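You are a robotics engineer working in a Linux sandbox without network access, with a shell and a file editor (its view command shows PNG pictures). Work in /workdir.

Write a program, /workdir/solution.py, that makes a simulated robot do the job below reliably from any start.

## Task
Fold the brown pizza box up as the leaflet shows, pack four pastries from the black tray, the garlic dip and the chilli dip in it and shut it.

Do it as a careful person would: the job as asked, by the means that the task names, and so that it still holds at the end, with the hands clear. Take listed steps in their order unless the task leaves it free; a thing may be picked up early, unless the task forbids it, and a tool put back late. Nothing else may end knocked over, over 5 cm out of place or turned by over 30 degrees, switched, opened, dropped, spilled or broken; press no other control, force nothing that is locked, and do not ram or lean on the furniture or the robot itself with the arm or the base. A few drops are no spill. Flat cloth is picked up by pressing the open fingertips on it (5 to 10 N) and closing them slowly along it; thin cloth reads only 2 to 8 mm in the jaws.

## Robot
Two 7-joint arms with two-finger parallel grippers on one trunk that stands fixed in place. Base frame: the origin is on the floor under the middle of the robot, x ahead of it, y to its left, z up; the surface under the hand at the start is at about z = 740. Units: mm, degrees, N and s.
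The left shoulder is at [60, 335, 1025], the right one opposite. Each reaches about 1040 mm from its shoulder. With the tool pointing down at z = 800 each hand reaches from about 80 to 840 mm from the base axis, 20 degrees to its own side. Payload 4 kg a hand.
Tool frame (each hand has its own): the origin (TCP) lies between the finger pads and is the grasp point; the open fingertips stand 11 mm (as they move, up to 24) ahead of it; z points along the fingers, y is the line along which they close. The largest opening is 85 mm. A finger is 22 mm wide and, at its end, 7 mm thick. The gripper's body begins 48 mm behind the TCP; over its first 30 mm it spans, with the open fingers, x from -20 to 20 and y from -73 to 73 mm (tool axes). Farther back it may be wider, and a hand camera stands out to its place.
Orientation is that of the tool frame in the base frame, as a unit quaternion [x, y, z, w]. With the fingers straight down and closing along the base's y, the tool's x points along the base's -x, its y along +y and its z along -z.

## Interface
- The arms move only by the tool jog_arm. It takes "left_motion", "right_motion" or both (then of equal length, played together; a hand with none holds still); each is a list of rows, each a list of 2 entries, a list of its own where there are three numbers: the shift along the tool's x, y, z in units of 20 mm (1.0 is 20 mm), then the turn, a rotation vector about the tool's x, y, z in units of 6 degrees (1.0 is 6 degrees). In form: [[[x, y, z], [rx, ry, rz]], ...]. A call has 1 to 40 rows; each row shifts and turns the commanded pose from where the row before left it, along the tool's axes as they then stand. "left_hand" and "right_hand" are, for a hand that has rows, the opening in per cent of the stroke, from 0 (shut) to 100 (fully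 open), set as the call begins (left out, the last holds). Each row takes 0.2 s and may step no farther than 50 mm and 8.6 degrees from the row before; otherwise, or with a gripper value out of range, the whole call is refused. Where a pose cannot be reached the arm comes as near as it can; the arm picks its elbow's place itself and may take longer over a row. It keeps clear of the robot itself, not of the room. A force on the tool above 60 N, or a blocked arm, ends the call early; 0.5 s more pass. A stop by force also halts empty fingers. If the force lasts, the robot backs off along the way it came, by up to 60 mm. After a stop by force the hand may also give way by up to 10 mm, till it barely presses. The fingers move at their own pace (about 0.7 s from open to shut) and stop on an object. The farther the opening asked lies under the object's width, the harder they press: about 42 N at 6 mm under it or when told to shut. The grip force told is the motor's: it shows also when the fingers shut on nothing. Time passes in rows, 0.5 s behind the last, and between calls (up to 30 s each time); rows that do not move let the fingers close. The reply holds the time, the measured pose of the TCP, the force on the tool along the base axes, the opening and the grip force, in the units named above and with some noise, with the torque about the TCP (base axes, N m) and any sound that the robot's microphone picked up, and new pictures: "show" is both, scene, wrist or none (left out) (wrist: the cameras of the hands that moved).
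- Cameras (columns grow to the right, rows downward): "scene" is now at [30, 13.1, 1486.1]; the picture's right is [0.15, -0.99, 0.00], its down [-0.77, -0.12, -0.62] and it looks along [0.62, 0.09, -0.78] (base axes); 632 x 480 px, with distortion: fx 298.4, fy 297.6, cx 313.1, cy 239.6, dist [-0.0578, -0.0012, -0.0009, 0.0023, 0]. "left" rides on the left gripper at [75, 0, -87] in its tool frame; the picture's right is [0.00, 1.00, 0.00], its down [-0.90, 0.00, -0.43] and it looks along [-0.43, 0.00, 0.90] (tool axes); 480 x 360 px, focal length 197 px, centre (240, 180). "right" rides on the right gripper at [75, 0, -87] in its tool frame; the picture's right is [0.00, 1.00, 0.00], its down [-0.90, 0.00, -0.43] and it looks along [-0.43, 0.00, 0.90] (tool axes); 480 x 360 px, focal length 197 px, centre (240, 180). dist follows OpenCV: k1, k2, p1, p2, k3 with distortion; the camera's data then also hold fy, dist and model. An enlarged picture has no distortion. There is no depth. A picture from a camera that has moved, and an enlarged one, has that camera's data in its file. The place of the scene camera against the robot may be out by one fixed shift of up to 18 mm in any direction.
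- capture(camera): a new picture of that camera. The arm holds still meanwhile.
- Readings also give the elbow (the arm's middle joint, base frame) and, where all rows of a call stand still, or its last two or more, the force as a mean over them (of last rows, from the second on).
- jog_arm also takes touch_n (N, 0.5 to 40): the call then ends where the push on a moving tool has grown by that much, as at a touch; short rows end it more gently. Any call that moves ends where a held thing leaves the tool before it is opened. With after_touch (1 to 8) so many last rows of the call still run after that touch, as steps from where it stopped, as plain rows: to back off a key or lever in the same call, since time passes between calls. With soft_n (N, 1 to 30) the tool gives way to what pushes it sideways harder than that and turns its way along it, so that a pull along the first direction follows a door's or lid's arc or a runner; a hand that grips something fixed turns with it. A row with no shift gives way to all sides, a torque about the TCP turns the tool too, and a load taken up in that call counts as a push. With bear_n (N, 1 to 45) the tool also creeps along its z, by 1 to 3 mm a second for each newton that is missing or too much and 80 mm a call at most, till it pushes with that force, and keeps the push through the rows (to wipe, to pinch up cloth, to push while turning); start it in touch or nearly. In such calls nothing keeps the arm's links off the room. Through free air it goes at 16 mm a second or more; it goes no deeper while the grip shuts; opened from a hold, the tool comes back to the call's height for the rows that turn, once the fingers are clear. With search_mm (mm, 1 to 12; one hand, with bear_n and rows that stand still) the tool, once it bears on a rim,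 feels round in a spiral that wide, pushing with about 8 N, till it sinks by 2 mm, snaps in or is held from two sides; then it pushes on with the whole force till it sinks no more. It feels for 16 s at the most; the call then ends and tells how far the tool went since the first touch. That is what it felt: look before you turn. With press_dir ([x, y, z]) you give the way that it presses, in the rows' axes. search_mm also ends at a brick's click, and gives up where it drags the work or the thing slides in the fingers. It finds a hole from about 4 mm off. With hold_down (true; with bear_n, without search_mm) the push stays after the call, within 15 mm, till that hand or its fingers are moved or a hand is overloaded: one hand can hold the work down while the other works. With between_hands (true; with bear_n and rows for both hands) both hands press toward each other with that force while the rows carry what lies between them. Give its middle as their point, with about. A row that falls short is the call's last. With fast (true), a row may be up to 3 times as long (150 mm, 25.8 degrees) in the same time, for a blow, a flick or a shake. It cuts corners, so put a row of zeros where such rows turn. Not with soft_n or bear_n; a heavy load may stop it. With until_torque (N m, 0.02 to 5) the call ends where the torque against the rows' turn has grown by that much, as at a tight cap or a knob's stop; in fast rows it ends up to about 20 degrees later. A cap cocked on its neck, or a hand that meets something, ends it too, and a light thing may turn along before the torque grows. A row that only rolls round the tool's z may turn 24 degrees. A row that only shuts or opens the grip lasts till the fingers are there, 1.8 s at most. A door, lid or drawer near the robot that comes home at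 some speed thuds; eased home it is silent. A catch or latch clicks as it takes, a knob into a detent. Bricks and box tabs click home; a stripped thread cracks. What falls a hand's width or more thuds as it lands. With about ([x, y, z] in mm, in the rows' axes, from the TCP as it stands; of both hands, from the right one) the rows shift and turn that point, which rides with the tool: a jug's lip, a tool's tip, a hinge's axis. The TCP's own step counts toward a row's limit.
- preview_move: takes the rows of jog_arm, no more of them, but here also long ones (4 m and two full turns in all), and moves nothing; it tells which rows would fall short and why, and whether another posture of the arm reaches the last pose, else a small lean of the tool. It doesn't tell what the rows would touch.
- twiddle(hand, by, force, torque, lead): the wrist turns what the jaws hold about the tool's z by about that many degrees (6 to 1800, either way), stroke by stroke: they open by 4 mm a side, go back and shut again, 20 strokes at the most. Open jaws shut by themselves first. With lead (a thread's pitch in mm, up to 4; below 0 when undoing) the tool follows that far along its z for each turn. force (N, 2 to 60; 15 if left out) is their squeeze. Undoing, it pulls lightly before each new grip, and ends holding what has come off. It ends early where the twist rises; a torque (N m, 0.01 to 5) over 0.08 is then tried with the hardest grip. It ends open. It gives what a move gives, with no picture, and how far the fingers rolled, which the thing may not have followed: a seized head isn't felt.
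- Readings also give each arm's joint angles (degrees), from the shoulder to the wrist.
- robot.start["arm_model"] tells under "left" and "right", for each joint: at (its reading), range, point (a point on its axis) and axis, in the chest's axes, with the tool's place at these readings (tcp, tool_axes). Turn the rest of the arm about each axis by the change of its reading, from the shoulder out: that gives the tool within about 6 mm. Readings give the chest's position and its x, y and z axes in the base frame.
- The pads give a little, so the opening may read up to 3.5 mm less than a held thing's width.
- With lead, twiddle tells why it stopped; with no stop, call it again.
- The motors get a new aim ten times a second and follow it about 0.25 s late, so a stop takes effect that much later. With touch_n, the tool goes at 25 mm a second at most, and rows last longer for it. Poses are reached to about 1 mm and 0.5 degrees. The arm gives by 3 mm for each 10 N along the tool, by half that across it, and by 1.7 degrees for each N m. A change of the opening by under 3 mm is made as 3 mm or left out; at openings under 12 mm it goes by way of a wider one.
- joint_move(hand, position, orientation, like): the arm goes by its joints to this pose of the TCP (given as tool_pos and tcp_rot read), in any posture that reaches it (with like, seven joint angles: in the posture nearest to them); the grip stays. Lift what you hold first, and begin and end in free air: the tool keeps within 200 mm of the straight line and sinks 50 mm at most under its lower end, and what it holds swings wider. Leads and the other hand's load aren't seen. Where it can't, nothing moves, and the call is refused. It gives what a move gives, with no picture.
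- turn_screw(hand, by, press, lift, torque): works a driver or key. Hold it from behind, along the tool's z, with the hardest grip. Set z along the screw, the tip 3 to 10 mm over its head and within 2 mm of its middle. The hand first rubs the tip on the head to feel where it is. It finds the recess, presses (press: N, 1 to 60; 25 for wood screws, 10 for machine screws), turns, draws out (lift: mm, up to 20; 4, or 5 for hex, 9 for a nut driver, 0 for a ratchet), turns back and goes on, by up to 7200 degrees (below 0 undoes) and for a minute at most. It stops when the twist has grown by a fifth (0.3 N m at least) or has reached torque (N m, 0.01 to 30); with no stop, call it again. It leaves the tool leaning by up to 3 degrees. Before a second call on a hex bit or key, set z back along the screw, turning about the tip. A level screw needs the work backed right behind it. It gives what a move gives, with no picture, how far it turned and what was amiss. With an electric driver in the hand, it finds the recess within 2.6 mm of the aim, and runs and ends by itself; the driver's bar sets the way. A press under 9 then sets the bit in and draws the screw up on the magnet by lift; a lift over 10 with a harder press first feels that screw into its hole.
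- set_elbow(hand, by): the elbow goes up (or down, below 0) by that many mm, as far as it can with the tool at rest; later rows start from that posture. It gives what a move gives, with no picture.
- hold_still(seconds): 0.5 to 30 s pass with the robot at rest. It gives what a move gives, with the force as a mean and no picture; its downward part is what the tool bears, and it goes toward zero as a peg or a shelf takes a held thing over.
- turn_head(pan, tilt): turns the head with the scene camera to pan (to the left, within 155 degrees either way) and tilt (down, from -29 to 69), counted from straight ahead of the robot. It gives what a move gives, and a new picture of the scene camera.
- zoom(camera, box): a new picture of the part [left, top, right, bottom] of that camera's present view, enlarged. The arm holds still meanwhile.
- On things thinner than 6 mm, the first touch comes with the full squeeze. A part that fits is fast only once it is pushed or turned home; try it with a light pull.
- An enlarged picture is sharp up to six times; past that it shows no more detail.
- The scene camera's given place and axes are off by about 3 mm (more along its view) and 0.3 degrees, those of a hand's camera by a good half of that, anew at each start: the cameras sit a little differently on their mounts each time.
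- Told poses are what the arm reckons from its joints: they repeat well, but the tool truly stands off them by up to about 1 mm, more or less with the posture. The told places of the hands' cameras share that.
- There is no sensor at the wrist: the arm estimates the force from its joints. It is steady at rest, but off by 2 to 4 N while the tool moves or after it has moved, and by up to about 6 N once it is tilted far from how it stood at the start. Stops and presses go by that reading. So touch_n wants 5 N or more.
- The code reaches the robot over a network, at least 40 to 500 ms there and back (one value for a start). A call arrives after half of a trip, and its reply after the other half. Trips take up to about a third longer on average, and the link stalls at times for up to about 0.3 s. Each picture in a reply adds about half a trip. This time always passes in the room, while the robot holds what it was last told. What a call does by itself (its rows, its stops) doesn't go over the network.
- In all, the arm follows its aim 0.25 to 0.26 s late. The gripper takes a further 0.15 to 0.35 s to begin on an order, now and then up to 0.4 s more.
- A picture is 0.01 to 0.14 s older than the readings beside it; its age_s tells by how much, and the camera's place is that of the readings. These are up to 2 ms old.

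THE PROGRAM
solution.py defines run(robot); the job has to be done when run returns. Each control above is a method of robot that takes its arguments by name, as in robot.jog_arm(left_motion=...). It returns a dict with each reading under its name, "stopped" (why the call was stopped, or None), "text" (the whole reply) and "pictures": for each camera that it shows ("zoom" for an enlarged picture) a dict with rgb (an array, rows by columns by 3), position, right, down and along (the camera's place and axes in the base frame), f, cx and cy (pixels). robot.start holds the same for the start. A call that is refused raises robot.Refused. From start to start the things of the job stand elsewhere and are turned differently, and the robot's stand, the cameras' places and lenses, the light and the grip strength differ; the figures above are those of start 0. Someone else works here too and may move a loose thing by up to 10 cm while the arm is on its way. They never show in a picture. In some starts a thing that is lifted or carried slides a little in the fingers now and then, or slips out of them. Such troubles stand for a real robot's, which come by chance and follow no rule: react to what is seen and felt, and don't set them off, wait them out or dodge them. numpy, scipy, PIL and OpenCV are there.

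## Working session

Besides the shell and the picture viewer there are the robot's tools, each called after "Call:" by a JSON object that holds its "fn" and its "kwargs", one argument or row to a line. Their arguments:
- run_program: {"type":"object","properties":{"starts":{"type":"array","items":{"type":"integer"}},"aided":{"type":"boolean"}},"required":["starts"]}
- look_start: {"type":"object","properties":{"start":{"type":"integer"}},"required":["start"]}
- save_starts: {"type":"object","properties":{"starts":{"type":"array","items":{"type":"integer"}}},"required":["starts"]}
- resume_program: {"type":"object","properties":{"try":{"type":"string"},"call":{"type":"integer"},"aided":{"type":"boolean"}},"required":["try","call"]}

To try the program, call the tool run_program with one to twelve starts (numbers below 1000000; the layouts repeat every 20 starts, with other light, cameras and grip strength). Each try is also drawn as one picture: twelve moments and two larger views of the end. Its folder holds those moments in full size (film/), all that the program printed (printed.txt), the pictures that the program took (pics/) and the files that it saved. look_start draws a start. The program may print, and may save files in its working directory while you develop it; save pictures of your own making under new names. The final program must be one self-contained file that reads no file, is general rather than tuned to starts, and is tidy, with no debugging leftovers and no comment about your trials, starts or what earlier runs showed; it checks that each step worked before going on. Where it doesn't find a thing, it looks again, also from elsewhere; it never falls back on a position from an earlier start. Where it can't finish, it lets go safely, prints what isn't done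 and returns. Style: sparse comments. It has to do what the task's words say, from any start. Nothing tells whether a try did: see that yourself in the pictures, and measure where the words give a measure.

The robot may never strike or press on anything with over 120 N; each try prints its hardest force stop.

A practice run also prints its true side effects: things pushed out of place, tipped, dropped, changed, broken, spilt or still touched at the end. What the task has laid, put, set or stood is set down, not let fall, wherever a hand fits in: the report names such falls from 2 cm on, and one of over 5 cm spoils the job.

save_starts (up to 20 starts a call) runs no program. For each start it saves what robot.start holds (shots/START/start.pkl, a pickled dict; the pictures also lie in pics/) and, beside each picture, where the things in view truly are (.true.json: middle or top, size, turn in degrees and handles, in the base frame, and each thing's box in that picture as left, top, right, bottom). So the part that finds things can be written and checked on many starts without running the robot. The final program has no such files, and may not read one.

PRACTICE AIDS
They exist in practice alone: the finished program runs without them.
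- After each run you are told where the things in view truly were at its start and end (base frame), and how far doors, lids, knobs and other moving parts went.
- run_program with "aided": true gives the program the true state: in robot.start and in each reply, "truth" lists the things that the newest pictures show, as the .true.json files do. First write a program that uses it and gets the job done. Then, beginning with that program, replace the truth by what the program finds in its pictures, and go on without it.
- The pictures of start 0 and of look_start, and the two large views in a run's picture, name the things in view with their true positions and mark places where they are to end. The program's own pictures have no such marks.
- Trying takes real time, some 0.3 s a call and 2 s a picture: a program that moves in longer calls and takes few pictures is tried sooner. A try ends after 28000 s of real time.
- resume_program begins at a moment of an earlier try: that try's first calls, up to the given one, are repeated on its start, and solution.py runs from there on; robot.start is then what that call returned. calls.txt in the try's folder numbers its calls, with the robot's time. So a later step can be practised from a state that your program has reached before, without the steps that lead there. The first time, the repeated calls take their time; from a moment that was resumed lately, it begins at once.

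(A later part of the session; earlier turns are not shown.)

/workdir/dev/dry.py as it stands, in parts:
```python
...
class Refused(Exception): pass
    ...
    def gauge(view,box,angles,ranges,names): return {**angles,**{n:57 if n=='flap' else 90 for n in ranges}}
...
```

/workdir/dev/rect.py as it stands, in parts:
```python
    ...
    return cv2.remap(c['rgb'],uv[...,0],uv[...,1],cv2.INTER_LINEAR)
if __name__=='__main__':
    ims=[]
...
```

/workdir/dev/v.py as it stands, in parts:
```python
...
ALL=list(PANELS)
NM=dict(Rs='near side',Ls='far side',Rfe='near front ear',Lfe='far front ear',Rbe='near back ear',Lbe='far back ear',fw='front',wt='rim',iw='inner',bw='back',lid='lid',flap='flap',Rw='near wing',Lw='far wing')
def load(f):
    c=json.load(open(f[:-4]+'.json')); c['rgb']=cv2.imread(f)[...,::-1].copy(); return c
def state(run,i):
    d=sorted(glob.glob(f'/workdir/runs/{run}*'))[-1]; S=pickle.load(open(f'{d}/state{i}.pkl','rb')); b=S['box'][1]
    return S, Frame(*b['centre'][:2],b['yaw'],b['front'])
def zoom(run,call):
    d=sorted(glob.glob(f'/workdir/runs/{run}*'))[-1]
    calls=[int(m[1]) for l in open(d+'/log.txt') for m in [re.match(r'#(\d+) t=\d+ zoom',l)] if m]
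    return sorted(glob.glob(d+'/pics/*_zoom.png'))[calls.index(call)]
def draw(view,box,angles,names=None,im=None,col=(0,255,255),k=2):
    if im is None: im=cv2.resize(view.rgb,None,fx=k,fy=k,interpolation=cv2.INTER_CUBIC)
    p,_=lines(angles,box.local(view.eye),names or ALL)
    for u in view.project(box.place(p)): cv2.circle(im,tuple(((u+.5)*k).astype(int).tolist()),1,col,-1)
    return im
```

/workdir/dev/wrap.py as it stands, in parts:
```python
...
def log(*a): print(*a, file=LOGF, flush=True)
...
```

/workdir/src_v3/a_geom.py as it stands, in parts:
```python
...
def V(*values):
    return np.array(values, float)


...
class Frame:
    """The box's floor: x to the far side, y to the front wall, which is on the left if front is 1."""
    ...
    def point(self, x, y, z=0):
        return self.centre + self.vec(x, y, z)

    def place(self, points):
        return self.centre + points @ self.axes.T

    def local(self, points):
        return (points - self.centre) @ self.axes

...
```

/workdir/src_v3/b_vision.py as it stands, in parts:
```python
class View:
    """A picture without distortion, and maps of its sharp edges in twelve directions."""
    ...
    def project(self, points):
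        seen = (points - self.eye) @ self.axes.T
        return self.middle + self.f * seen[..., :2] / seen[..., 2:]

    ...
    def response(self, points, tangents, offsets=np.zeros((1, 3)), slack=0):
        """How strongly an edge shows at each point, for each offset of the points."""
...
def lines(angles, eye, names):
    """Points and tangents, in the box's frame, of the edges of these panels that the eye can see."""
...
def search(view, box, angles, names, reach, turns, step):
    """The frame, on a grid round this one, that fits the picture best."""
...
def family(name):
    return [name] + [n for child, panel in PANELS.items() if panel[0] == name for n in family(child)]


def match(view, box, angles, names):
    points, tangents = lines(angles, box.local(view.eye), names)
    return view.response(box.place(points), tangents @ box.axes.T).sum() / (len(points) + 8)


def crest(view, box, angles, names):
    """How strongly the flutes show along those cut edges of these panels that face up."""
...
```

```bash
cd /workdir; cat src/c_robot.py; cat dev/short.py; cat dev/edj.py
```

```text
LEANS = sorted(range(-24, 25, 2), key=abs)


def wrist_reach(hand, tool):
    return norm(tool[:3] - 309.5 * orient(*tool[3:])[:, 2] - V(60, 335 * SIDE[hand], 1025))


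def easiest(hand, options, poses):
    """The first option for which all poses(option) are within the arm's reach, else the one that comes nearest."""
    return min(options, key=lambda option: max(max(268 - reach, reach - 705, 0)
                                               for reach in (wrist_reach(hand, tool) for tool in poses(option))))


def within_reach(hand, tool, rise=0):
    """The pose, leaning about the fingertips towards the shoulder or away from it if the arm needs that."""
    towards, tip = unit(V(60, 335 * SIDE[hand]) - tool[:2]), drawn_back(tool, -20)[:3]

    def leaning(lean):
        return pose(tip + 30 * sin(abs(lean)) * Z, tool[3], tool[4:] + lean * towards, 20 * Z)
    return leaning(easiest(hand, LEANS, lambda lean: [leaning(lean), shift(leaning(lean), rise * Z)]))


class Chain:
    """An arm's kinematics."""

    def __init__(self, model, chest):
        self.axes, self.points = unit(V(*model['axis'])), V(*model['point']) + chest
        self.at, self.range = V(*model['at']), V(*model['range'])
        self.tcp, self.tool = V(*model['tcp']) + chest, V(*model['tool_axes']).T

    def forward(self, joints):
        R, t, points, axes = np.eye(3), np.zeros(3), [], []
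        for axis, point, angle in zip(self.axes, self.points, joints - self.at):
            points.append(R @ point + t)
            axes.append(R @ axis)
            turn = rot(axis, angle)
            R, t = R @ turn, t + R @ (point - turn @ point)
        tcp = R @ self.tcp + t
        return tcp, R @ self.tool, np.vstack([np.cross(axes, tcp - points).T, np.transpose(axes)])

    def solve(self, tool, joints):
        weights = V(1, 1, 1, 300, 300, 300)
        for _ in range(80):
            tcp, R, J = self.forward(joints)
            J = J * weights[:, None]
            error = np.r_[tool[:3] - tcp, Rotation.from_matrix(orient(*tool[3:]) @ R.T).as_rotvec()] * weights
            change = np.degrees(J.T @ np.linalg.solve(J @ J.T + 25 * np.eye(6), error))
            joints = np.clip(joints + change * 15 / max(15, abs(change).max()), *self.range.T)
            if abs(change).max() < .1:
                break
        return joints


class Arms:
    """Moves the hands through poses in the base frame."""

    def __init__(self, robot):
        self.robot, self.read, self.clicks = robot, dict(robot.start), 0
        self.chains = {hand: Chain(robot.start['arm_model'][hand], V(*self.read['chest position'])) for hand in HANDS}
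        self.aim = {hand: V(0, 0, 0, -35 * SIDE[hand], 0, 0) for hand in HANDS}
        self.taken_at = {}
        for hand in HANDS:
            self.sync(hand)

    def call(self, control, **arguments):
        reply = getattr(self.robot, control)(**arguments)
        self.read.update(reply)
        self.clicks += sum(line.count('click') for line in reply['text'].split('\n') if 'heard' in line)
        return reply

    def measured(self, hand):
        R = Rotation.from_quat(self.read[hand + '_tcp_rot']).as_matrix()
        return posed(self.read[hand + '_tool_pos'], R, self.aim[hand][3])

    def sync(self, hand):
        self.aim[hand] = self.measured(hand)

    def width(self, hand):
        return self.read[hand + '_grip_width']

    def force(self, hand):
        return norm(V(*self.read[hand + '_force']))

    def lag(self, hand):
        return norm(self.measured(hand)[:3] - self.aim[hand][:3])

    def squeeze(self, hand):
        return self.read[hand + '_finger_force']

    def pressing(self, hand, tool, force):
        """The aim that makes the springy arm push with this force when the tool is held at this pose."""
        chain = self.chains[hand]
        _, R, J = chain.forward(chain.solve(tool, V(*self.read[hand + '_joint angles'])))
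        give = J[:3] @ np.diag(V(.82, 1.13, 1.25, .6, 2.1, 2.6, 0) * 1e-6) @ J[:3].T + R @ np.diag([.1, .1, .29]) @ R.T
        return shift(tool, give @ force)

    def swing(self, hand, tool):
        """Goes to the pose by the joints, with the elbow up."""
        side = SIDE[hand]
        bearing = heading(tool[:2] - V(60, 335 * side))
        like = self.chains[hand].solve(tool, V(-bearing * side, 30, 0, 85, 0, 65, (bearing - tool[3]) * side))
        self.call('joint_move', hand=hand, position=tool[:3].tolist(), like=like.tolist(),
                  orientation=Rotation.from_matrix(orient(*tool[3:])).as_quat().tolist())
        self.aim[hand] = tool

    def row(self, hand, tool):
        R, step = orient(*self.aim[hand][3:]), tool[:3] - self.aim[hand][:3]
        self.aim[hand] = tool
        return [(R.T @ step / 20).tolist(), (Rotation.from_matrix(R.T @ orient(*tool[3:])).as_rotvec(True) / 6).tolist()]

    def go(self, ways, step=46, turn=8.2, widths=None, **options):
        """Takes each hand through its poses, by at most so many mm and degrees a row."""
        hands, count = list(ways), max(map(len, ways.values()))
        marks = np.stack([[self.aim[hand], *way] + [way[-1]] * (count - len(way)) for hand, way in ways.items()], 1)
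        path = []
        for a, b in zip(marks, marks[1:]):
            change = b - a
            rows = max(norm(change[:, :3]).max() / step, (abs(change[:, 3]) + norm(change[:, 4:])).max() / turn)
            path += list(np.linspace(a, b, int(rows - 1e-6) + 2)[1:])
        options.update({hand + '_hand': width / .85 for hand, width in (widths or {}).items() if width is not None})
        while path:
            part, path = path[:40], path[40:]
            motions = {hand + '_motion': [self.row(hand, tools[i]) for tools in part] for i, hand in enumerate(hands)}
            reply = self.call('jog_arm', **motions, **options)
            short = 'out of reach' in reply['text'] or any(self.lag(hand) > 8 + 1.1 * self.force(hand) for hand in hands)
            for hand in HANDS:
                free = self.aim[hand][2] > TABLE + 90 and self.force(hand) < 4.5 and hand not in self.taken_at
                if reply['stopped'] or hand in hands and (short or free and self.lag(hand) > 2.3):
                    self.sync(hand)
            if not reply['stopped'] and not short:
                continue
            if 'left the tool' not in (reply['stopped'] or '') or any(hand in self.taken_at for hand in hands):
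                raise Trouble(reply['stopped'] or 'a pose was out of reach')
            path = part + path
            now = V(*[self.aim[hand] for hand in hands])
            path = path[norm((path - now).reshape(len(path), -1)).argmin():]
            return self.go({hand: [tools[i] for tools in path] for i, hand in enumerate(hands)}, step, turn, **options)

    def move(self, hand, *way, width=None, **options):
        self.go({hand: way}, widths={hand: width}, **options)

    def rise(self, hand, height, **options):
        self.move(hand, shift(self.aim[hand], height * Z), **options)

    def grip(self, hand, width, rows=3):
        self.move(hand, *[self.aim[hand]] * rows, width=width)

    def release(self, hand, width):
        self.taken_at.pop(hand, None)
        self.grip(hand, width)

    def wait(self, seconds):
        self.call('hold_still', seconds=seconds)

    def let_go(self):
        """Sets down what is held and draws both hands up and out."""
        for hand in sorted(HANDS, key=lambda hand: (hand in self.taken_at, self.read[hand + '_force'][2] > 15,
                                                     -norm(self.aim[hand][4:]))):
            if hand in self.taken_at:
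                level = self.taken_at.pop(hand)
                with contextlib.suppress(Trouble, self.robot.Refused):
                    self.wait(.5)
                    if self.squeeze(hand) > .6:
                        self.rise(hand, min(0, level - self.aim[hand][2]), touch_n=7)
                with contextlib.suppress(Trouble, self.robot.Refused):
                    self.grip(hand, max(32, self.width(hand) + 8))
            with contextlib.suppress(Trouble, self.robot.Refused):
                if self.aim[hand][2] < TABLE + 150:
                    self.move(hand, drawn_back(self.aim[hand], 45), step=10)
                    self.move(hand, within_reach(hand, shift(self.aim[hand], max(0, TABLE + 160 - self.aim[hand][2]) * Z)))
            self.sync(hand)
import sys,re,glob
run=sorted(glob.glob(f'/workdir/runs/{sys.argv[1]}*'))[-1]; a,b=(int(sys.argv[2]),int(sys.argv[3])) if len(sys.argv)>3 else (0,9999); full=len(sys.argv)>4; n=0
for l in open(run+'/log.txt'):
    l=l.rstrip(); m=re.match(r'#(\d+) t=(\d+) (\w+) (\S*)(.*)',l)
    if m:
        n=int(m[1])
        if not a<=n<=b or m[3] in('zoom','hold_still') and '>>' not in l: continue
        out=[]
        for h,p,lag,F,w,g in re.findall(r'(l|r) p=\[(.*?)\] lag=\[(.*?)\] F=\[(.*?)\] w=(\S+) g=(\S+)',l):
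            f=lambda s:','.join(f'{float(x):.0f}' for x in s.split()).replace('-0,','0,'); big=lambda s,t:sum(float(x)**2 for x in s.split())>t*t
            if full or big(lag,3) or big(F,5) or 0<float(w)<30: out.append(f"{h} "+(f'p={f(p)} ' if full else '')+f"lag={f(lag)} F={f(F)} w={w}"+(f' g={g}' if full else ''))
        if out or '>>' in l: print(f'#{n}','>'.join(m[4].split('>')[:2]),*out,l[l.index('>>'):][:110] if '>>' in l else '')
    elif a<=n<=b: print(re.sub(r' +',' ',l)[:170])
exec(open('/workdir/dev/ed.py').read())
s=open('/workdir/src/d_job.py').read()
def between(a,b,new):
    global s
    assert s.count(a)==1,(s.count(a),a)
    i=s.index(a); j=s.index(b,i); s=s[:i]+new+s[j:]
def rep(a,b,n=1):
    global s
    assert s.count(a)==n,(s.count(a),a); s=s.replace(a,b)
def done(): open('/workdir/src/d_job.py','w').write(s)
```

```bash
cd /workdir; python3 dev/short.py 059_start214 160 235; ls runs/059_start214 runs/059_start214/pics | tail -70 | tr '\n' ' '
```

```text
#161 lay_on_lid:1268>start_crease:1248 r lag=-1,0,0 F=-2,0,2 w=2.9 
#162 lay_on_lid:1268>start_crease:1249 r lag=-1,0,0 F=-3,1,2 w=24.0 
#163 lay_on_lid:1268>start_crease:1250 r lag=-1,0,0 F=-2,0,1 w=24.0 
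#166 lay_on_lid:1268>start_crease:1241 r lag=-1,0,0 F=-2,-2,2 w=2.9 
#167 lay_on_lid:1268>start_crease:1245 r lag=-2,-1,-0 F=-2,1,1 w=3.1 
#169 lay_on_lid:1268>start_crease:1248 r lag=0,-1,-0 F=-2,1,2 w=2.9 
#170 lay_on_lid:1268>start_crease:1249 r lag=-1,-1,-0 F=-2,0,2 w=24.0 
#171 lay_on_lid:1268>start_crease:1250 r lag=-1,-1,-0 F=-2,0,1 w=24.0 
#174 lay_on_lid:1268>start_crease:1241 r lag=0,-1,-0 F=-2,0,1 w=2.9 
#175 lay_on_lid:1268>start_crease:1245 r lag=0,-1,0 F=-1,-1,2 w=2.9 
#177 lay_on_lid:1268>start_crease:1248 r lag=0,-1,1 F=-2,1,0 w=2.9 
#178 lay_on_lid:1268>start_crease:1249 r lag=0,-2,-0 F=-2,1,0 w=24.0 
#179 lay_on_lid:1268>start_crease:1250 r lag=0,-2,0 F=-1,0,1 w=24.0 
#180 lay_on_lid:1269 r lag=0,-2,-1 F=0,1,1 w=24.0 
#181 lay_on_lid:1270>tip:1194 l lag=0,-2,0 F=1,0,2 w=9.6 
#184 lay_on_lid:1270>tip:1198 r lag=0,1,0 F=-2,1,1 w=24.0 
 LOC [479. -46.6],0.1 moved=6 score=0.29 err=[-1. 16.4],0.1 tilt=38 Rfe=90 Lfe=90 fw=89 wt=91 iw=89 flap=28
 EST Rs=90 Ls=90 Rfe=90 Lfe=90 Rbe=88 Lbe=88 fw=90 wt=88 iw=92 bw=38 flap=31 Rw=44 Lw=44 clicks 2 edge 298.0
=== 8 fold the near wing from call 187
 LOC [480.8 -46.3],-0.3 moved=3 score=0.51 err=[ 0.8 16.7],-0.3 tilt=38 Rs=90 Rfe=90 Rbe=86 Lbe=86 flap=28 Rw=44 Lw=44
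#192 lid_panel:1299>hold:905 r lag=5,1,15 F=-2,1,30 w=85.7 
 LOC [482. -45.8],-0.6 moved=2 score=0.67 err=[ 2. 17.2],-0.6 tilt=39 Rfe=90 Lfe=90 fw=89 wt=91 iw=89 flap=28
TROUBLE the near wing stands at 0 degrees ['lid_panel:1305', 'demand:890']
 EST Rs=90 Ls=90 Rfe=90 Lfe=90 Rbe=88 Lbe=88 fw=90 wt=88 iw=92 bw=38 flap=31 Rw=0 Lw=44 clicks 2 edge 298.0
 LOC [481.2 -46.1],-0.4 moved=1 score=0.74 err=[ 1.2 16.9],-0.4 tilt=39 Rfe=90 Lfe=90 fw=89 wt=91 iw=89 flap=28
 LOC [480.8 -46.1],-0.2 moved=1 score=0.86 err=[ 0.8 16.9],-0.2 tilt=39 Rfe=90 Lfe=90 fw=89 wt=91 iw=89 flap=28
 LOC [480.5 -46.6],-0.2 moved=1 score=0.30 err=[ 0.5 16.4],-0.1 tilt=39 Rs=90 Ls=90 Rfe=90 Lfe=90 Rbe=86 fw=89 wt=91 iw=89
#211 lid_panel:1293>lay_on_lid:1263 l lag=0,1,-0 F=1,1,1 w=9.6 
#212 lid_panel:1293>lay_on_lid:1263 l lag=0,1,-0 F=2,0,3 w=9.6 
 LOC [480. -46.3],-0.0 moved=1 score=0.32 err=[-1. -0.3],0.0 tilt=0 Rfe=90 Lfe=90 fw=89 wt=89 iw=90 flap=28
 LOC [479.8 -63.3],-0.6 moved=18 score=0.12 err=[ -1.2 -17.3],-0.6 tilt=0 Rfe=90 Lfe=90 fw=89 wt=89 iw=90 flap=28
 LOC [479.8 -46.8],-0.2 moved=1 score=0.30 err=[-1.2 -0.8],-0.1 tilt=0 Rs=90 Ls=90 Rfe=90 Lfe=90 fw=89 wt=89 iw=90 flap=28
#222 lid_panel:1293>lay_on_lid:1264 l lag=0,0,1 F=1,0,0 w=9.6 
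#224 lid_panel:1293>lay_on_lid:1268 r lag=1,-6,3 F=-3,-9,14 w=37.2 
#225 lid_panel:1293>lay_on_lid:1268 r lag=0,-2,2 F=-2,-4,9 w=0.0 
#226 lid_panel:1293>lay_on_lid:1268 r lag=-1,0,4 F=-3,4,7 w=35.5 
TROUBLE the near wing is not between the fingers ['lid_panel:1293', 'lay_on_lid:1268', 'start_crease:1244']
 EST Rs=90 Ls=90 Rfe=90 Lfe=90 Rbe=88 Lbe=88 fw=90 wt=88 iw=92 bw=13 flap=31 Rw=0 Lw=44 clicks 2 edge 298.0
#229 t=533 hold_still
#230  l lag=0,0,0 F=0,2,1 w=9.6 
 LOC [480.2 -46.6],0.1 moved=1 score=0.45 err=[-0.8 0.4],0.1 tilt=0 Rfe=90 Lfe=90 fw=89 wt=88 iw=91 flap=28
140_zoom.json 140_zoom.png 153_zoom.json 153_zoom.png 164_zoom.json 164_zoom.png 168_zoom.json 168_zoom.png 183_zoom.json 183_zoom.png 184_zoom.json 184_zoom.png 185_zoom.json 185_zoom.png 188_zoom.json 188_zoom.png 223_zoom.json 223_zoom.png 224_zoom.json 224_zoom.png 225_zoom.json 225_zoom.png 227_zoom.json 227_zoom.png 239_zoom.json 239_zoom.png 241_zoom.json 241_zoom.png 242_zoom.json 242_zoom.png 243_zoom.json 243_zoom.png 245_zoom.json 245_zoom.png 246_zoom.json 246_zoom.png 247_zoom.json 247_zoom.png 249_zoom.json 249_zoom.png 257_zoom.json 257_zoom.png 258_zoom.json 258_zoom.png 259_zoom.json 259_zoom.png 261_zoom.json 261_zoom.png 277_zoom.json 277_zoom.png 278_zoom.json 278_zoom.png 280_zoom.json 280_zoom.png 281_zoom.json 281_zoom.png 283_zoom.json 283_zoom.png 299_zoom.json 299_zoom.png 300_zoom.json 300_zoom.png 302_zoom.json 302_zoom.png 303_zoom.json 303_zoom.png 304_zoom.json 304_zoom.png 306_zoom.json 306_zoom.png 
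```

```bash
cd /workdir; cat src/b_vision.py | sed -n 1,175p; sed -n 95,194p src/a_geom.py
```

```text
class View:
    """A picture without distortion, and maps of its sharp edges in twelve directions."""

    def __init__(self, picture, fix=None):
        self.rgb, self.f, self.middle = picture['rgb'], picture['f'], V(picture['cx'], picture['cy'])
        self.eye, self.axes = V(*picture['position']), V(picture['right'], picture['down'], picture['along'])
        self.maps = {}
        if fix is not None:
            self.correct(fix)

    def correct(self, fix):
        self.eye, self.axes = fix[0] @ self.eye + fix[1], self.axes @ fix[0].T

    def project(self, points):
        seen = (points - self.eye) @ self.axes.T
        return self.middle + self.f * seen[..., :2] / seen[..., 2:]

    def sample(self, picture, grid):
        uv = self.project(grid).astype(np.float32)
        return cv2.remap(picture, uv[..., 0], uv[..., 1], cv2.INTER_LINEAR).astype(np.float32)

    def plan(self, xs, ys, z=TABLE):
        """The picture laid on a level plane (rows along x, columns along y), and where it is valid."""
        grid = np.stack(np.broadcast_arrays(xs[:, None], ys, z), -1)
        uv = self.project(grid)
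        return self.sample(self.rgb, grid), ((uv >= 0) & (uv <= V(*self.rgb.shape[1::-1]) - 1)).all(-1)

    def grain(self):
        light = np.log(self.rgb[..., 0].astype(np.float32) + 25)
        return cv2.GaussianBlur(np.hypot(*np.gradient(light)), (0, 0), 1.2)

    def edges(self, slack):
        if 0 not in self.maps:
            light, maps = np.log(self.rgb.astype(np.float32) + 25), []
            v, u = np.mgrid[-7:8, -7:8]
            for angle in range(0, 180, 15):
                along, across = u * cos(angle) + v * sin(angle), v * cos(angle) - u * sin(angle)
                kernel = across * np.exp(-(across / .8) ** 2 / 2 - (along / 3) ** 2 / 2)
                slope = cv2.filter2D(light, -1, (kernel / (kernel * across).sum()).astype(np.float32))
                slope = np.sqrt(cv2.transform(slope * slope, np.ones((1, 3))))
                usual = cv2.GaussianBlur(slope, (0, 0), 3.5)
                maps.append((slope - usual) / (usual + .008))
            self.maps[0] = np.pad(maps, ((0, 0), (1, 1), (1, 1)))
        if slack not in self.maps:
            wide = [cv2.dilate(m, np.ones((2 * slack + 1,) * 2)) for m in self.maps[0]]
            self.maps[slack] = np.array([m - cv2.GaussianBlur(m, (0, 0), 3 + 3 * slack) for m in wide])
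        return self.maps[slack]

    def response(self, points, tangents, offsets=np.zeros((1, 3)), slack=0):
        """How strongly an edge shows at each point, for each offset of the points."""
        maps = self.edges(slack)
        run = self.project(points + tangents) - self.project(points)
        way = np.round(heading(run.T) / 15).astype(int) % 12
        uv = np.clip(self.project(points + offsets[:, None]) + 1, 0, V(*maps.shape[:0:-1]) - 1.001)
        if slack:
            u, v = np.moveaxis((uv + .5).astype(int), -1, 0)
            return maps[way, v, u]
        (u, v), (a, b) = np.moveaxis(uv.astype(int), -1, 0), np.moveaxis(uv % 1, -1, 0)
        return ((maps[way, v, u] * (1 - a) + maps[way, v, u + 1] * a) * (1 - b)
                + (maps[way, v + 1, u] * (1 - a) + maps[way, v + 1, u + 1] * a) * b)


def lines(angles, eye, names):
    """Points and tangents, in the box's frame, of the edges of these panels that the eye can see."""
    placed, points, tangents = folded(angles), [], []
    for name in names:
        R, t = placed[name]
        parent, _, outline = PANELS[name]
        at, out, up = EDGES[name][0] @ R.T + t, EDGES[name][1] @ R.T, R[:, 2]
        sight = eye - R @ outline[0] - t
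        skin = np.sign(sight @ up) * up * CARD / 2
        cut_shows = (unit(eye - at) * out).sum(1) > .15
        points += [at + skin, at[cut_shows] - skin]
        tangents += [np.cross(out, up), np.cross(out, up)[cut_shows]]
        if parent and abs(angles.get(name, 0)) > 35:
            at, below = dotted(*outline[:2]) @ R.T + t, placed[parent][0][:, 2]
            inside = min(sight @ up, sight @ below) > 0
            points.append(at + unit(up + below) * CARD / 2 * (1.4 if inside else -1))
            tangents.append(np.tile(unit(at[1] - at[0]), (len(at), 1)))
    points, tangents = np.vstack(points), np.vstack(tangents)
    rays, visible = unit(eye - points), np.ones(len(points), bool)
    for name, (R, t) in placed.items():
        outline, p, ray = PANELS[name][2], (points - t) @ R, rays @ R
        way = (CARD / 2 - p[:, 2]) / (ray[:, 2] + 1e-9)
        inside = (((p + way[:, None] * ray)[:, None] - outline) * outward(outline)).sum(2).max(1) < 0
        visible &= ~(inside & (way > 0) & (abs(p[:, 2] - CARD / 2) > 1.2 * CARD / 2))
    return points[visible], tangents[visible]


def search(view, box, angles, names, reach, turns, step):
    """The frame, on a grid round this one, that fits the picture best."""
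    points, tangents = lines(angles, box.local(view.eye), names)
    offsets = V(*itertools.product(span(reach, step), span(reach, step), [0]))
    slack = int(np.ceil(.5 * step * view.f / norm(view.eye - box.centre)))
    best = (-np.inf, box)
    for turn in turns:
        turned = box.moved(0, 0, turn)
        scores = view.response(turned.place(points), tangents @ turned.axes.T, offsets, slack).mean(1)
        if scores.max() > best[0]:
            best = scores.max(), turned.moved(*offsets[scores.argmax(), :2])
    return best[1]


def refine(view, box, angles, names, depth=False):
    """The nearest best frame and its score; with depth it may also leave the table along the line of sight."""
    points, tangents = lines(angles, box.local(view.eye), names)
    sight, lift = unit(view.eye - box.centre), np.zeros(3)
    for step in (1.5, 1.5, 1, 1, .5, .5, .25, .25):
        offsets = V(*[V(x, y, 0) + 4 * z * sight
                      for x, y, z in itertools.product((0, -1, 1), (0, -1, 1), (0, -1, 1) if depth else [0])]) * step
        turned = [box.moved(0, 0, turn * step * .3) for turn in (0, -1, 1)]
        scores = V(*[view.response(f.place(points), tangents @ f.axes.T, offsets + lift).mean(1) for f in turned])
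        i, j = np.unravel_index(scores.argmax(), scores.shape)
        box, lift = turned[i].moved(*offsets[j, :2]), lift + offsets[j, 2] * Z
    return box, scores.max(), lift[2]


def fit(view, box, angles, names, reach, turn, depth=False):
    """Looks for the box within this reach and turn of a frame."""
    if reach > 30:
        box, reach, turn = search(view, box, angles, names, reach, span(turn, 2.5), 5), 8, 3
    return refine(view, search(view, box, angles, names, reach, span(turn, .75), 2), angles, names, depth)


def family(name):
    return [name] + [n for child, panel in PANELS.items() if panel[0] == name for n in family(child)]


def match(view, box, angles, names):
    points, tangents = lines(angles, box.local(view.eye), names)
    return view.response(box.place(points), tangents @ box.axes.T).sum() / (len(points) + 8)


def crest(view, box, angles, names):
    """How strongly the flutes show along those cut edges of these panels that face up."""
    placed, points = folded(angles), []
    for name in names:
        (R, t), (at, out) = placed[name], EDGES[name]
        points.append(at[out @ R[2] > .6] @ R.T + t)
    return np.sqrt(view.sample(view.grain, box.place(np.vstack(points))[None])).mean()


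def gauge(view, box, angles, ranges, names, score=match):
    """The angles with the creases in `ranges` set to what fits the edges of these panels best."""
    trials = [{**angles, **dict(zip(ranges, values))} for values in itertools.product(*ranges.values())]
    return max(trials, key=lambda trial: score(view, box, trial, names))


def table_edge(view):
    """The x of the table's near edge."""
    xs = np.arange(165., 520)
    picture, valid = view.plan(xs, span(550, 5))
    light = np.log(picture[..., 0] + 10)
    rise = np.mean(np.clip(light[4:] - light[:-4], -.3, .3) * (valid[4:] & valid[:-4]), 1)
    first = rise.argmax()
    if rise[first] < .04:
        raise Trouble("the table's edge was not found")
    return xs[2 + first + np.flatnonzero(rise[first:first + 20] > .4 * rise[first])[-1] - 2]


class Room:
    """How far each place on the table is from the things that stand on it."""
    STEP = 2.5

    def __init__(self, view, edge):
        xs, ys = np.arange(edge + 8, edge + 600, self.STEP), span(650, self.STEP)
        picture, valid = view.plan(xs, ys, TABLE + 6)
        warmth = cv2.blur(picture[..., 0] - picture[..., 2], (2, 2))
        plain = np.uint8(valid & (warmth < .35 * np.median(warmth[valid])))
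        plain, taken = cv2.morphologyEx(plain, cv2.MORPH_OPEN, np.ones((3, 3))), np.zeros_like(plain)
        for outline in cv2.findContours(plain, cv2.RETR_EXTERNAL, cv2.CHAIN_APPROX_SIMPLE)[0]:
            if cv2.contourArea(outline) * self.STEP ** 2 > 4000:

    def vec(self, x, y, z=0):
        return self.axes @ V(x, y, z)

    def point(self, x, y, z=0):
        return self.centre + self.vec(x, y, z)

    def place(self, points):
        return self.centre + points @ self.axes.T

    def local(self, points):
        return (points - self.centre) @ self.axes

    def pose(self, point, azimuth, lean=(0, 0), at=(0, 0, tips(0))):
        return pose(self.point(*point), self.yaw + self.front * azimuth, self.vec(*lean)[:2],
                    (at[0], self.front * at[1], at[2]))

    def moved(self, x, y, yaw=0):
        return Frame(self.centre[0] + x, self.centre[1] + y, self.yaw + yaw, self.front)

    def facing(self, front):
        return Frame(*self.centre[:2], self.yaw, front)


def blank():
    """Panel -> (parent, direction away from its crease, flat outline that begins with the crease)."""
    def across(half0, y0, half1, y1):
        return [(half0, y0), (-half0, y0), (-half1, y1), (half1, y1)]
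    panels = {'floor': (None, (0, 1), across(101.5, -81.5, 101.5, 81.5)),
              'front': ('floor', (0, 1), across(103, 81.5, 103, 133)),
              'rim': ('front', (0, 1), across(99, 133, 99, 140)),
              'inner': ('rim', (0, 1), across(99, 140, 95.7, 188.4)),
              'back': ('floor', (0, -1), across(103, -81.5, 103, -132.5)),
              'lid': ('back', (0, -1), across(96.5, -132.5, 96.5, -285.5)),
              'flap': ('lid', (0, -1), across(92, -285.5, 80.5, -328.5))}
    side = V((101.5, -78.3), (101.5, 78.3), (153, 78.3), (153, -78.3))
    ear = V((105.5, 78.3), (151.3, 78.3), (151.3, 117.6), (141, 138.2), (105.5, 138.2))
    wing = V((96.5, -279), (96.5, -139), (110, -143.2), (121.7, -153), (131.6, -168), (140.7, -185), (140.7, -262.4))
    for where, sx in (('far', 1), ('near', -1)):
        panels[f'{where} side'] = ('floor', (sx, 0), side * (sx, 1))
        panels[f'{where} wing'] = ('lid', (sx, 0), wing * (sx, 1))
        for end, sy in (('front', 1), ('back', -1)):
            panels[f'{where} {end} ear'] = (f'{where} side', (0, sy), ear * (sx, sy))
    return {name: (parent, V(*out, 0), np.c_[V(*outline), np.full(len(outline), CARD / 2)])
            for name, (parent, out, outline) in panels.items()}


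PANELS = blank()


def folded(angles):
    """Panel -> (rotation, offset) that take it from the flat blank to these crease angles."""
    placed = {}
    for name, (parent, out, outline) in PANELS.items():
        R, t = placed[parent] if parent else (np.eye(3), np.zeros(3))
        turn = rot(np.cross(out, Z), angles.get(name, 0))
        placed[name] = R @ turn, t + R @ (outline[0] - turn @ outline[0])
    return placed


def corners(angles, names):
    return np.vstack([PANELS[name][2] @ R.T + t for name, (R, t) in folded(angles).items() if name in names])


def dotted(a, b, step=10):
    count = max(1, round(norm(b - a) / step))
    return a + (b - a) * ((np.arange(count) + .5) / count)[:, None]


def rims(angles):
    """Points along the edges of all panels."""
    return outlines(tuple(angles.items()))


@functools.lru_cache(2)
def outlines(angles):
    panels = [PANELS[name][2] @ R.T + t for name, (R, t) in folded(dict(angles)).items()]
    return np.vstack([dotted(a, b, 6) for panel in panels for a, b in zip(panel, np.roll(panel, -1, 0))])


def outward(outline):
    """The outward normals of a flat convex outline's edges."""
    normals = unit(np.cross(np.roll(outline, -1, 0) - outline, Z))
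    return normals * np.sign(((outline - outline.mean(0)) * normals).sum(1))[:, None]


def cut_edges(name):
    """Points on a panel's cut edges and the outward normals there."""
    outline = PANELS[name][2]
    creases = [(out, own[0]) for child, (parent, out, own) in PANELS.items() if parent and name in (child, parent)]
    edges = [(a, b, n) for a, b, n in zip(outline, np.roll(outline, -1, 0), outward(outline))
             if all(abs((a - at) @ out) + abs((b - at) @ out) > 1 for out, at in creases)]
    if name == 'floor':
        edges = [(V(37.5 * sx, y, CARD / 2), V(74.6 * sx, y, CARD / 2), n)
                 for sx in (1, -1) for y, n in ((73.6, Y), (77.6, -Y))]
    rows = V(*[(p, n) for a, b, n in edges for p in dotted(a, b)]).reshape(-1, 2, 3)
    return rows[:, 0], rows[:, 1]


EDGES = {name: cut_edges(name) for name in PANELS}
```

```bash
cd /workdir; grep -n "^#\(19[5-9]\|20[0-3]\)" runs/059_start214/log.txt | cut -c1-110; cat runs/059_start214/calls.txt | sed -n 190,205p | cut -c1-140; cat dev/v.py | head -40; cat mont.py
```

```text
233:#195 t=466 hold_still lid_panel:1300>bend:936>push_over:927 
234:#196 t=469 jog_arm lid_panel:1300>bend:936>push_over:929 l p=[ 347.7 -239.4  863.3   -0.3  -11.9   20.1] l
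235:#197 t=471 jog_arm lid_panel:1301>unhold:909 r p=[ 489.3 -318.2  853.    89.7   -0.1  -10. ] lag=[1.  0.4 
236:#198 t=475 jog_arm lid_panel:1302>aside:805 l p=[481.8 163.6 936.4  -0.3   0.   10. ] lag=[ 0.8 -1.8  0. ]
237:#199 t=475 zoom lid_panel:1303>locate:1644>locate:848>scene:792 
241:#200 t=477 jog_arm lid_panel:1290>aside:805 l p=[484.2 164.1 936.4  -0.6   0.   10. ] lag=[-0.2 -0.2 -0.1]
242:#201 t=477 zoom lid_panel:1291>measure_lid:876>locate:1644>locate:848>scene:792 
243:#202 t=477 zoom lid_panel:1291>measure_lid:876>locate:1644>locate:848>scene:792 
244:#203 t=477 zoom lid_panel:1291>measure_lid:876>locate:1644>locate:848>scene:792 
190 448.9 s jog_arm
191 449.9 s jog_arm
192 451.6 s jog_arm
193 453.7 s jog_arm
194 457.8 s jog_arm
195 466.4 s hold_still
196 469.0 s jog_arm
197 470.8 s jog_arm
198 474.6 s jog_arm
199 474.8 s zoom
200 476.9 s jog_arm
201 477.1 s zoom
202 478.0 s zoom
203 481.4 s zoom
204 484.2 s jog_arm
205 484.3 s zoom
exec(''.join(open(f'/workdir/src/{n}.py').read() for n in('a_geom','b_vision')))
import json,pickle,glob,re,sys
np.set_printoptions(precision=2,suppress=True,linewidth=200)
ALL=list(PANELS)
NM=dict(Rs='near side',Ls='far side',Rfe='near front ear',Lfe='far front ear',Rbe='near back ear',Lbe='far back ear',fw='front',wt='rim',iw='inner',bw='back',lid='lid',flap='flap',Rw='near wing',Lw='far wing')
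def load(f):
    c=json.load(open(f[:-4]+'.json')); c['rgb']=cv2.imread(f)[...,::-1].copy(); return c
def state(run,i):
    d=sorted(glob.glob(f'/workdir/runs/{run}*'))[-1]; S=pickle.load(open(f'{d}/state{i}.pkl','rb')); b=S['box'][1]
    return S, Frame(*b['centre'][:2],b['yaw'],b['front'])
def zoom(run,call):
    d=sorted(glob.glob(f'/workdir/runs/{run}*'))[-1]
    calls=[int(m[1]) for l in open(d+'/log.txt') for m in [re.match(r'#(\d+) t=\d+ zoom',l)] if m]
    return sorted(glob.glob(d+'/pics/*_zoom.png'))[calls.index(call)]
def draw(view,box,angles,names=None,im=None,col=(0,255,255),k=2):
    if im is None: im=cv2.resize(view.rgb,None,fx=k,fy=k,interpolation=cv2.INTER_CUBIC)
    p,_=lines(angles,box.local(view.eye),names or ALL)
    for u in view.project(box.place(p)): cv2.circle(im,tuple(((u+.5)*k).astype(int).tolist()),1,col,-1)
    return im
import sys,glob
from PIL import Image, ImageDraw
# mont.py run cols scale names...
run=sorted(glob.glob(f'/workdir/runs/{sys.argv[1]}*'))[-1]; cols=int(sys.argv[2]); w=int(sys.argv[3])
fs=[]
for n in sys.argv[4:]:
    if n.startswith('last'):
        fs+=[f for f in sorted(glob.glob(f'{run}/pics/*.png'))][-int(n[4:]):]
    else: fs+=sorted(glob.glob(f'{run}/{n}*.png' if '/' in n else f'{run}/pics/{n}*.png'))
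h=w*3//4; rows=(len(fs)+cols-1)//cols
W=Image.new('RGB',(w*cols,h*rows))
for j,f in enumerate(fs):
    im=Image.open(f).convert('RGB').resize((w,h),Image.LANCZOS); ImageDraw.Draw(im).text((3,3),f.split('/')[-1],fill=(0,255,255))
    W.paste(im,(w*(j%cols),h*(j//cols)))
W.save('/tmp/a.png'); print(len(fs))
```

```bash
cd /workdir; cat > /tmp/w.py <<'E'
exec(open('/workdir/dev/v.py').read())
S,box=state('059_start214',8)
print(S['angles'])
f=zoom('059_start214',199); print(f)
view=View(load(f),S['fix'][1])
box=Frame(482,-45.8,-.6,box.front); A=S['angles']; name='near wing'
low = gauge(view, box, A, {name: np.arange(0, 53, 2.)}, family(name))
high = gauge(view, box, A, {name: np.arange(50, 116.)}, [name], crest)
print(low[name],high[name],[match(view,box,a,family(name)) for a in (low,high)])
print([(a,round(match(view,box,{**A,name:a},[name]),2),round(crest(view,box,{**A,name:a},[name]) if a>45 else 0,3)) for a in range(0,120,4)])
im=draw(view,box,low,[name],k=3); im=draw(view,box,high,[name],im,(255,0,0),k=3)
c=(view.project(box.point(-100,-200))*3).astype(int)
raw=cv2.resize(view.rgb,None,fx=3,fy=3,interpolation=cv2.INTER_CUBIC)
cr=lambda i:i[max(0,c[1]-220):c[1]+160,max(0,c[0]-280):c[0]+280]
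cv2.imwrite('/tmp/a.png',np.hstack([cr(raw),cr(im)])[...,::-1])
E
python3 /tmp/w.py
```

```text
(None, {'far side': 90, 'far front ear': 90, 'far back ear': np.float64(88.0), 'near side': 90, 'near front ear': 90, 'near back ear': np.float64(88.0), 'front': 90, 'rim': 88, 'inner': 92, 'back': np.float64(37.5), 'floor': np.float64(37.5), 'far wing': 44.0, 'near wing': 44.0, 'flap': 30.800000000000004})
/workdir/runs/059_start214/pics/239_zoom.pngTraceback (most recent call last):
  File "/tmp/w.py", line 7, in <module>
    low = gauge(view, box, A, {name: np.arange(0, 53, 2.)}, family(name))
  File "<string>", line 342, in gauge
TypeError: 'tuple' object is not a mapping
```

```bash
cd /workdir; sed -i "s/A=S\['angles'\]/A=S['angles'][1]/; s/^print(S\['angles'\])//" /tmp/w.py; python3 /tmp/w.py | sed 's/np.float64//g; s/np.float32//g'
```

```text
/workdir/runs/059_start214/pics/239_zoom.png
0.0 61.0 [(0.0715419431417521), (0.041508081677000014)]
[(0, (0.07), 0), (4, (0.03), 0), (8, (-0.07), 0), (12, (-0.12), 0), (16, (-0.15), 0), (20, (-0.14), 0), (24, (-0.02), 0), (28, (-0.01), 0), (32, (-0.09), 0), (36, (-0.08), 0), (40, (-0.14), 0), (44, (-0.27), 0), (48, (-0.25), (0.091)), (52, (-0.27), (0.139)), (56, (-0.27), (0.203)), (60, (0.13), (0.467)), (64, (0.28), (0.336)), (68, (-0.05), (0.159)), (72, (0.01), (0.129)), (76, (0.16), (0.125)), (80, (0.23), (0.131)), (84, (0.26), (0.156)), (88, (0.22), (0.203)), (92, (0.38), (0.354)), (96, (0.71), (0.457)), (100, (0.28), (0.252)), (104, (-0.05), (0.115)), (108, (0.07), (0.108)), (112, (0.21), (0.108)), (116, (0.21), (0.107))]
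```

View /tmp/a.png

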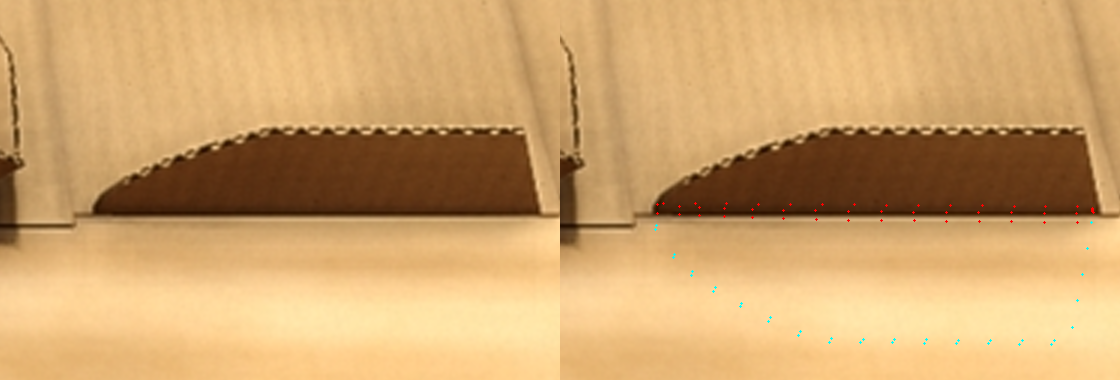

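```bash
cd /workdir; cat > dev/panelset.py <<'E'
exec(open('/workdir/dev/v.py').read())
import os
from multiprocessing import Pool
def cases(d):
    if not os.path.exists(d+'/log.txt'): return []
    L=open(d+'/log.txt').read().split('\n'); out=[]; step=None; nz=-1
    zs=sorted(glob.glob(d+'/pics/*_zoom.png'))
    nzoom=sum(bool(re.match(r'#\d+ t=\d+ zoom',l)) for l in L)
    if nzoom!=len(zs): return []
    for i,l in enumerate(L):
        m=re.match(r'=== (\d+) (.*) from',l)
        if m: step=(int(m[1]),m[2])
        if re.match(r'#\d+ t=\d+ zoom',l): nz+=1
        if l.startswith('   LOC') and step and i+1<len(L) and (L[i+1].startswith('   EST') or L[i+1].startswith('TROUBLE the') and 'stands at' in L[i+1]):
            nm=step[1].replace('fold the ','')
            names=['far side','near side'] if nm=='ears' else [nm] if nm in NM.values() and nm!='front' else []
            if 'measure_lid' in L[i-1]: continue
            m=re.match(r'\s+LOC \[\s*(\S+)\s+(\S+?)\s*\],(\S+)',l)
            for n in names:
                k=[k for k in NM if NM[k]==n][0]; tr=None
                for l2 in L[i:i+12]:
                    mm=re.search(r'tilt=.*\b'+k+r'=(-?\d+)',l2)
                    if mm: tr=int(mm[1]); break
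                out.append((d,step[0],zs[nz],tuple(map(float,m.groups())),n,tr))
    return out
def ev(c):
    d,step,f,b,name,tr=c
    try: S=pickle.load(open(f'{d}/state{step}.pkl','rb'))
    except Exception: return None
    view=View(load(f),S['fix'][1]); box=Frame(*b,S['box'][1]['front']); A=dict(S['angles'][1])
    if os.path.exists(f'{d}/state{step+1}.pkl'): A=dict(pickle.load(open(f'{d}/state{step+1}.pkl','rb'))['angles'][1])
    ang=np.arange(0,116.)
    return c,V(*[match(view,box,{**A,name:a},family(name)) for a in ang]),V(*[match(view,box,{**A,name:a},[name]) for a in ang]),V(*[crest(view,box,{**A,name:a},[name]) if a>=50 else 0 for a in ang])
if __name__=='__main__':
    C=[c for d in sorted(glob.glob('/workdir/runs/0[3-6]*')) for c in cases(d)]
    with Pool(4) as p: R=[r for r in p.map(ev,C) if r]
    pickle.dump(R,open('/tmp/panelset.pkl','wb')); print(len(C),len(R))
E
nproc; time python3 dev/panelset.py
cat > /tmp/w.py <<'E'
import pickle,numpy as np
R=pickle.load(open('/tmp/panelset.pkl','rb'))
from scipy.ndimage import maximum_filter1d
n=0
for (d,step,f,b,name,tr),mf,m1,cr in R:
    low=mf[:53].argmax(); h0=cr.argmax()
    h1=(cr*(0.5+np.clip(maximum_filter1d(m1,3),0,1))).argmax()
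    h2=(cr+.25*m1)[50:].argmax()+50
    r=[h if mf[h]>.7*mf[low] else low for h in (h0,h1,h2)]
    if max(r)-min(r)>3 or tr is not None and abs(r[2]-tr)>5: print(d[-12:],name,tr,r,low,f'{mf[low]:.2f} {mf[h2]:.2f}')
    n+=tr is not None
print(n)
E
python3 /tmp/w.py | sed 's/np.int64//g'
```

```text
2
204 204
s/035_start9 flap 57 [(52), (52), (51)] 51 0.62 0.62
052_start205 flap 56 [(44), (44), (44)] 44 0.42 0.01
059_start214 near wing None [(0), (95), (95)] 0 0.07 0.76
122
real	1m19.087s
user	2m33.131s
sys	0m2.769s
```

```bash
cd /workdir; grep "^#\(21[3-9]\|22[0-3]\)" runs/059_start214/log.txt | cut -c1-100;  cat > /tmp/w.py <<'E'
exec(open('/workdir/dev/v.py').read())
S,box=state('059_start214',8)
f=zoom('059_start214',int(sys.argv[1])); print(f)
view=View(load(f),S['fix'][1])
box=Frame(479.8,-46.8,-.2,box.front); A={**S['angles'][1],'floor':0,'near wing':0}
for w in (0,96): print([(a,round(float(match(view,box,{**A,'near wing':w,'back':a},ALL)),2)) for a in range(0,66,2)])
cv2.imwrite('/tmp/a.png',draw(view,box,{**A,'back':13},k=1)[...,::-1])
E
python3 /tmp/w.py 217
```

```text
#213 t=502 jog_arm lid_panel:1293>lay_on_lid:1263>stand_up:1257>tip:1196 l p=[474.   31.4 779.4  -0.
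#214 t=504 jog_arm lid_panel:1293>lay_on_lid:1263>stand_up:1257>tip:1197 l p=[451.9  31.5 856.3  -0.
#215 t=506 jog_arm lid_panel:1293>lay_on_lid:1263>stand_up:1257>tip:1198>aside:805 l p=[481.  163.4 
#216 t=506 zoom lid_panel:1293>lay_on_lid:1263>stand_up:1257>tip:1199>measure_lid:876>locate:1644>lo
#217 t=506 zoom lid_panel:1293>lay_on_lid:1263>stand_up:1257>tip:1199>measure_lid:876>locate:1644>lo
#218 t=506 zoom lid_panel:1293>lay_on_lid:1263>stand_up:1257>tip:1199>measure_lid:876>locate:1644>lo
#219 t=513 jog_arm lid_panel:1293>lay_on_lid:1264>take_front:1182>pinch:913>hover:895 l p=[454.   31
#220 t=513 zoom lid_panel:1293>lay_on_lid:1264>take_front:1182>pinch:913>hover:896>locate:1644>locat
#221 t=516 jog_arm lid_panel:1293>lay_on_lid:1264>take_front:1182>pinch:915 l p=[473.2  31.2 779.4  
#222 t=518 jog_arm lid_panel:1293>lay_on_lid:1264>take_front:1182>pinch:916 l p=[473.2  31.2 779.4  
#223 t=523 jog_arm lid_panel:1293>lay_on_lid:1268>start_crease:1239 r p=[ 357.9 -358.   793.3  179.9
/workdir/runs/059_start214/pics/258_zoom.png
[(0, 0.39), (2, 0.39), (4, 0.35), (6, 0.35), (8, 0.33), (10, 0.37), (12, 0.42), (14, 0.36), (16, 0.29), (18, 0.29), (20, 0.27), (22, 0.28), (24, 0.27), (26, 0.27), (28, 0.25), (30, 0.28), (32, 0.34), (34, 0.34), (36, 0.34), (38, 0.37), (40, 0.33), (42, 0.37), (44, 0.37), (46, 0.38), (48, 0.35), (50, 0.35), (52, 0.33), (54, 0.38), (56, 0.32), (58, 0.34), (60, 0.34), (62, 0.34), (64, 0.34)]
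[(0, 0.34), (2, 0.36), (4, 0.33), (6, 0.31), (8, 0.32), (10, 0.37), (12, 0.41), (14, 0.33), (16, 0.26), (18, 0.26), (20, 0.25), (22, 0.25), (24, 0.24), (26, 0.24), (28, 0.21), (30, 0.24), (32, 0.28), (34, 0.27), (36, 0.36), (38, 0.43), (40, 0.28), (42, 0.31), (44, 0.34), (46, 0.36), (48, 0.32), (50, 0.34), (52, 0.31), (54, 0.35), (56, 0.31), (58, 0.33), (60, 0.32), (62, 0.36), (64, 0.34)]
```

View /tmp/a.png

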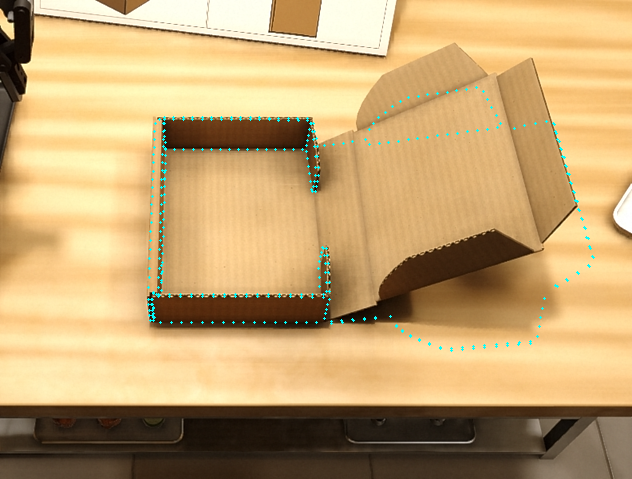

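```bash
cd /workdir; cat > dev/lidset.py <<'E'
exec(open('/workdir/dev/v.py').read())
import os
from multiprocessing import Pool
def cases(d):
    if not os.path.exists(d+'/log.txt'): return []
    L=open(d+'/log.txt').read().split('\n'); out=[]; step=None; nz=-1
    zs=sorted(glob.glob(d+'/pics/*_zoom.png'))
    if sum(bool(re.match(r'#\d+ t=\d+ zoom',l)) for l in L)!=len(zs): return []
    if 'TROUBLE' in ''.join(L): return []
    for i,l in enumerate(L):
        m=re.match(r'=== (\d+) (.*) from',l)
        if m: step=(int(m[1]),m[2]); seen=False
        if re.match(r'#\d+ t=\d+ zoom',l):
            nz+=1
            if 'measure_lid' in l and not seen: out.append((d,step,zs[nz])); seen=True
    return out
def m2(view,box,angles,names,slack):
    p,t=lines(angles,box.local(view.eye),names)
    return view.response(box.place(p),t@box.axes.T,slack=slack).sum()/(len(p)+8)
def ev(c):
    d,(step,nm),f=c
    try: S=pickle.load(open(f'{d}/state{step+1}.pkl','rb'))
    except Exception: return None
    b=S['box'][1]; view=View(load(f),S['fix'][1]); box=Frame(*b['centre'][:2],b['yaw'],b['front']); A=dict(S['angles'][1])
    tipped=A.get('floor',0)>0; ang=np.arange(0,66,.75)
    return c,A['back'],[V(*[m2(view,box,{**A,'back':a,'floor':a*tipped},ALL,s) for a in ang]) for s in (0,1,2)]
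if __name__=='__main__':
    C=[c for d in sorted(glob.glob('/workdir/runs/0[4-6]*')) for c in cases(d)]
    with Pool(2) as p: R=[r for r in p.map(ev,C) if r]
    pickle.dump(R,open('/tmp/lidset.pkl','wb')); print(len(C),len(R))
E
time python3 dev/lidset.py
cat > /tmp/w.py <<'E'
import pickle,numpy as np,collections
R=pickle.load(open('/tmp/lidset.pkl','rb')); ang=np.arange(0,66,.75); D=collections.defaultdict(list)
for (d,(st,nm),f),b,S in R:
    near=abs(ang-b)<5
    D[nm].append([b]+[s[near].max()-s[~near].max() for s in (S[0],S[1],S[2],(S[0]+S[1])/2)]+[ang[(S[0]+S[1]).argmax()]-b])
np.set_printoptions(precision=2,suppress=True)
for k,v in D.items(): v=np.array(v); print(k,len(v),'\n min',v.min(0),'\n med',np.median(v,0),'\n max',v.max(0))
E
python3 /tmp/w.py
```

```text
36 36
raise the back wall 12 
 min [39.    0.14  0.33  0.37  0.27  0.  ] 
 med [40.5   0.22  0.37  0.42  0.29  0.  ] 
 max [43.5   0.25  0.47  0.45  0.35  0.  ]
crease the lid 12 
 min [36.75  0.1   0.23  0.36  0.16 -0.75] 
 med [38.25  0.51  0.71  0.65  0.62  0.  ] 
 max [39.    0.64  0.83  0.75  0.72  0.  ]
stand the box up 12 
 min [36.    0.23  0.38  0.41  0.29  0.  ] 
 med [36.38  0.3   0.45  0.46  0.38  0.  ] 
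 max [37.5   0.36  0.59  0.6   0.43  0.75]
real	0m25.693s
user	0m45.626s
sys	0m0.662s
```

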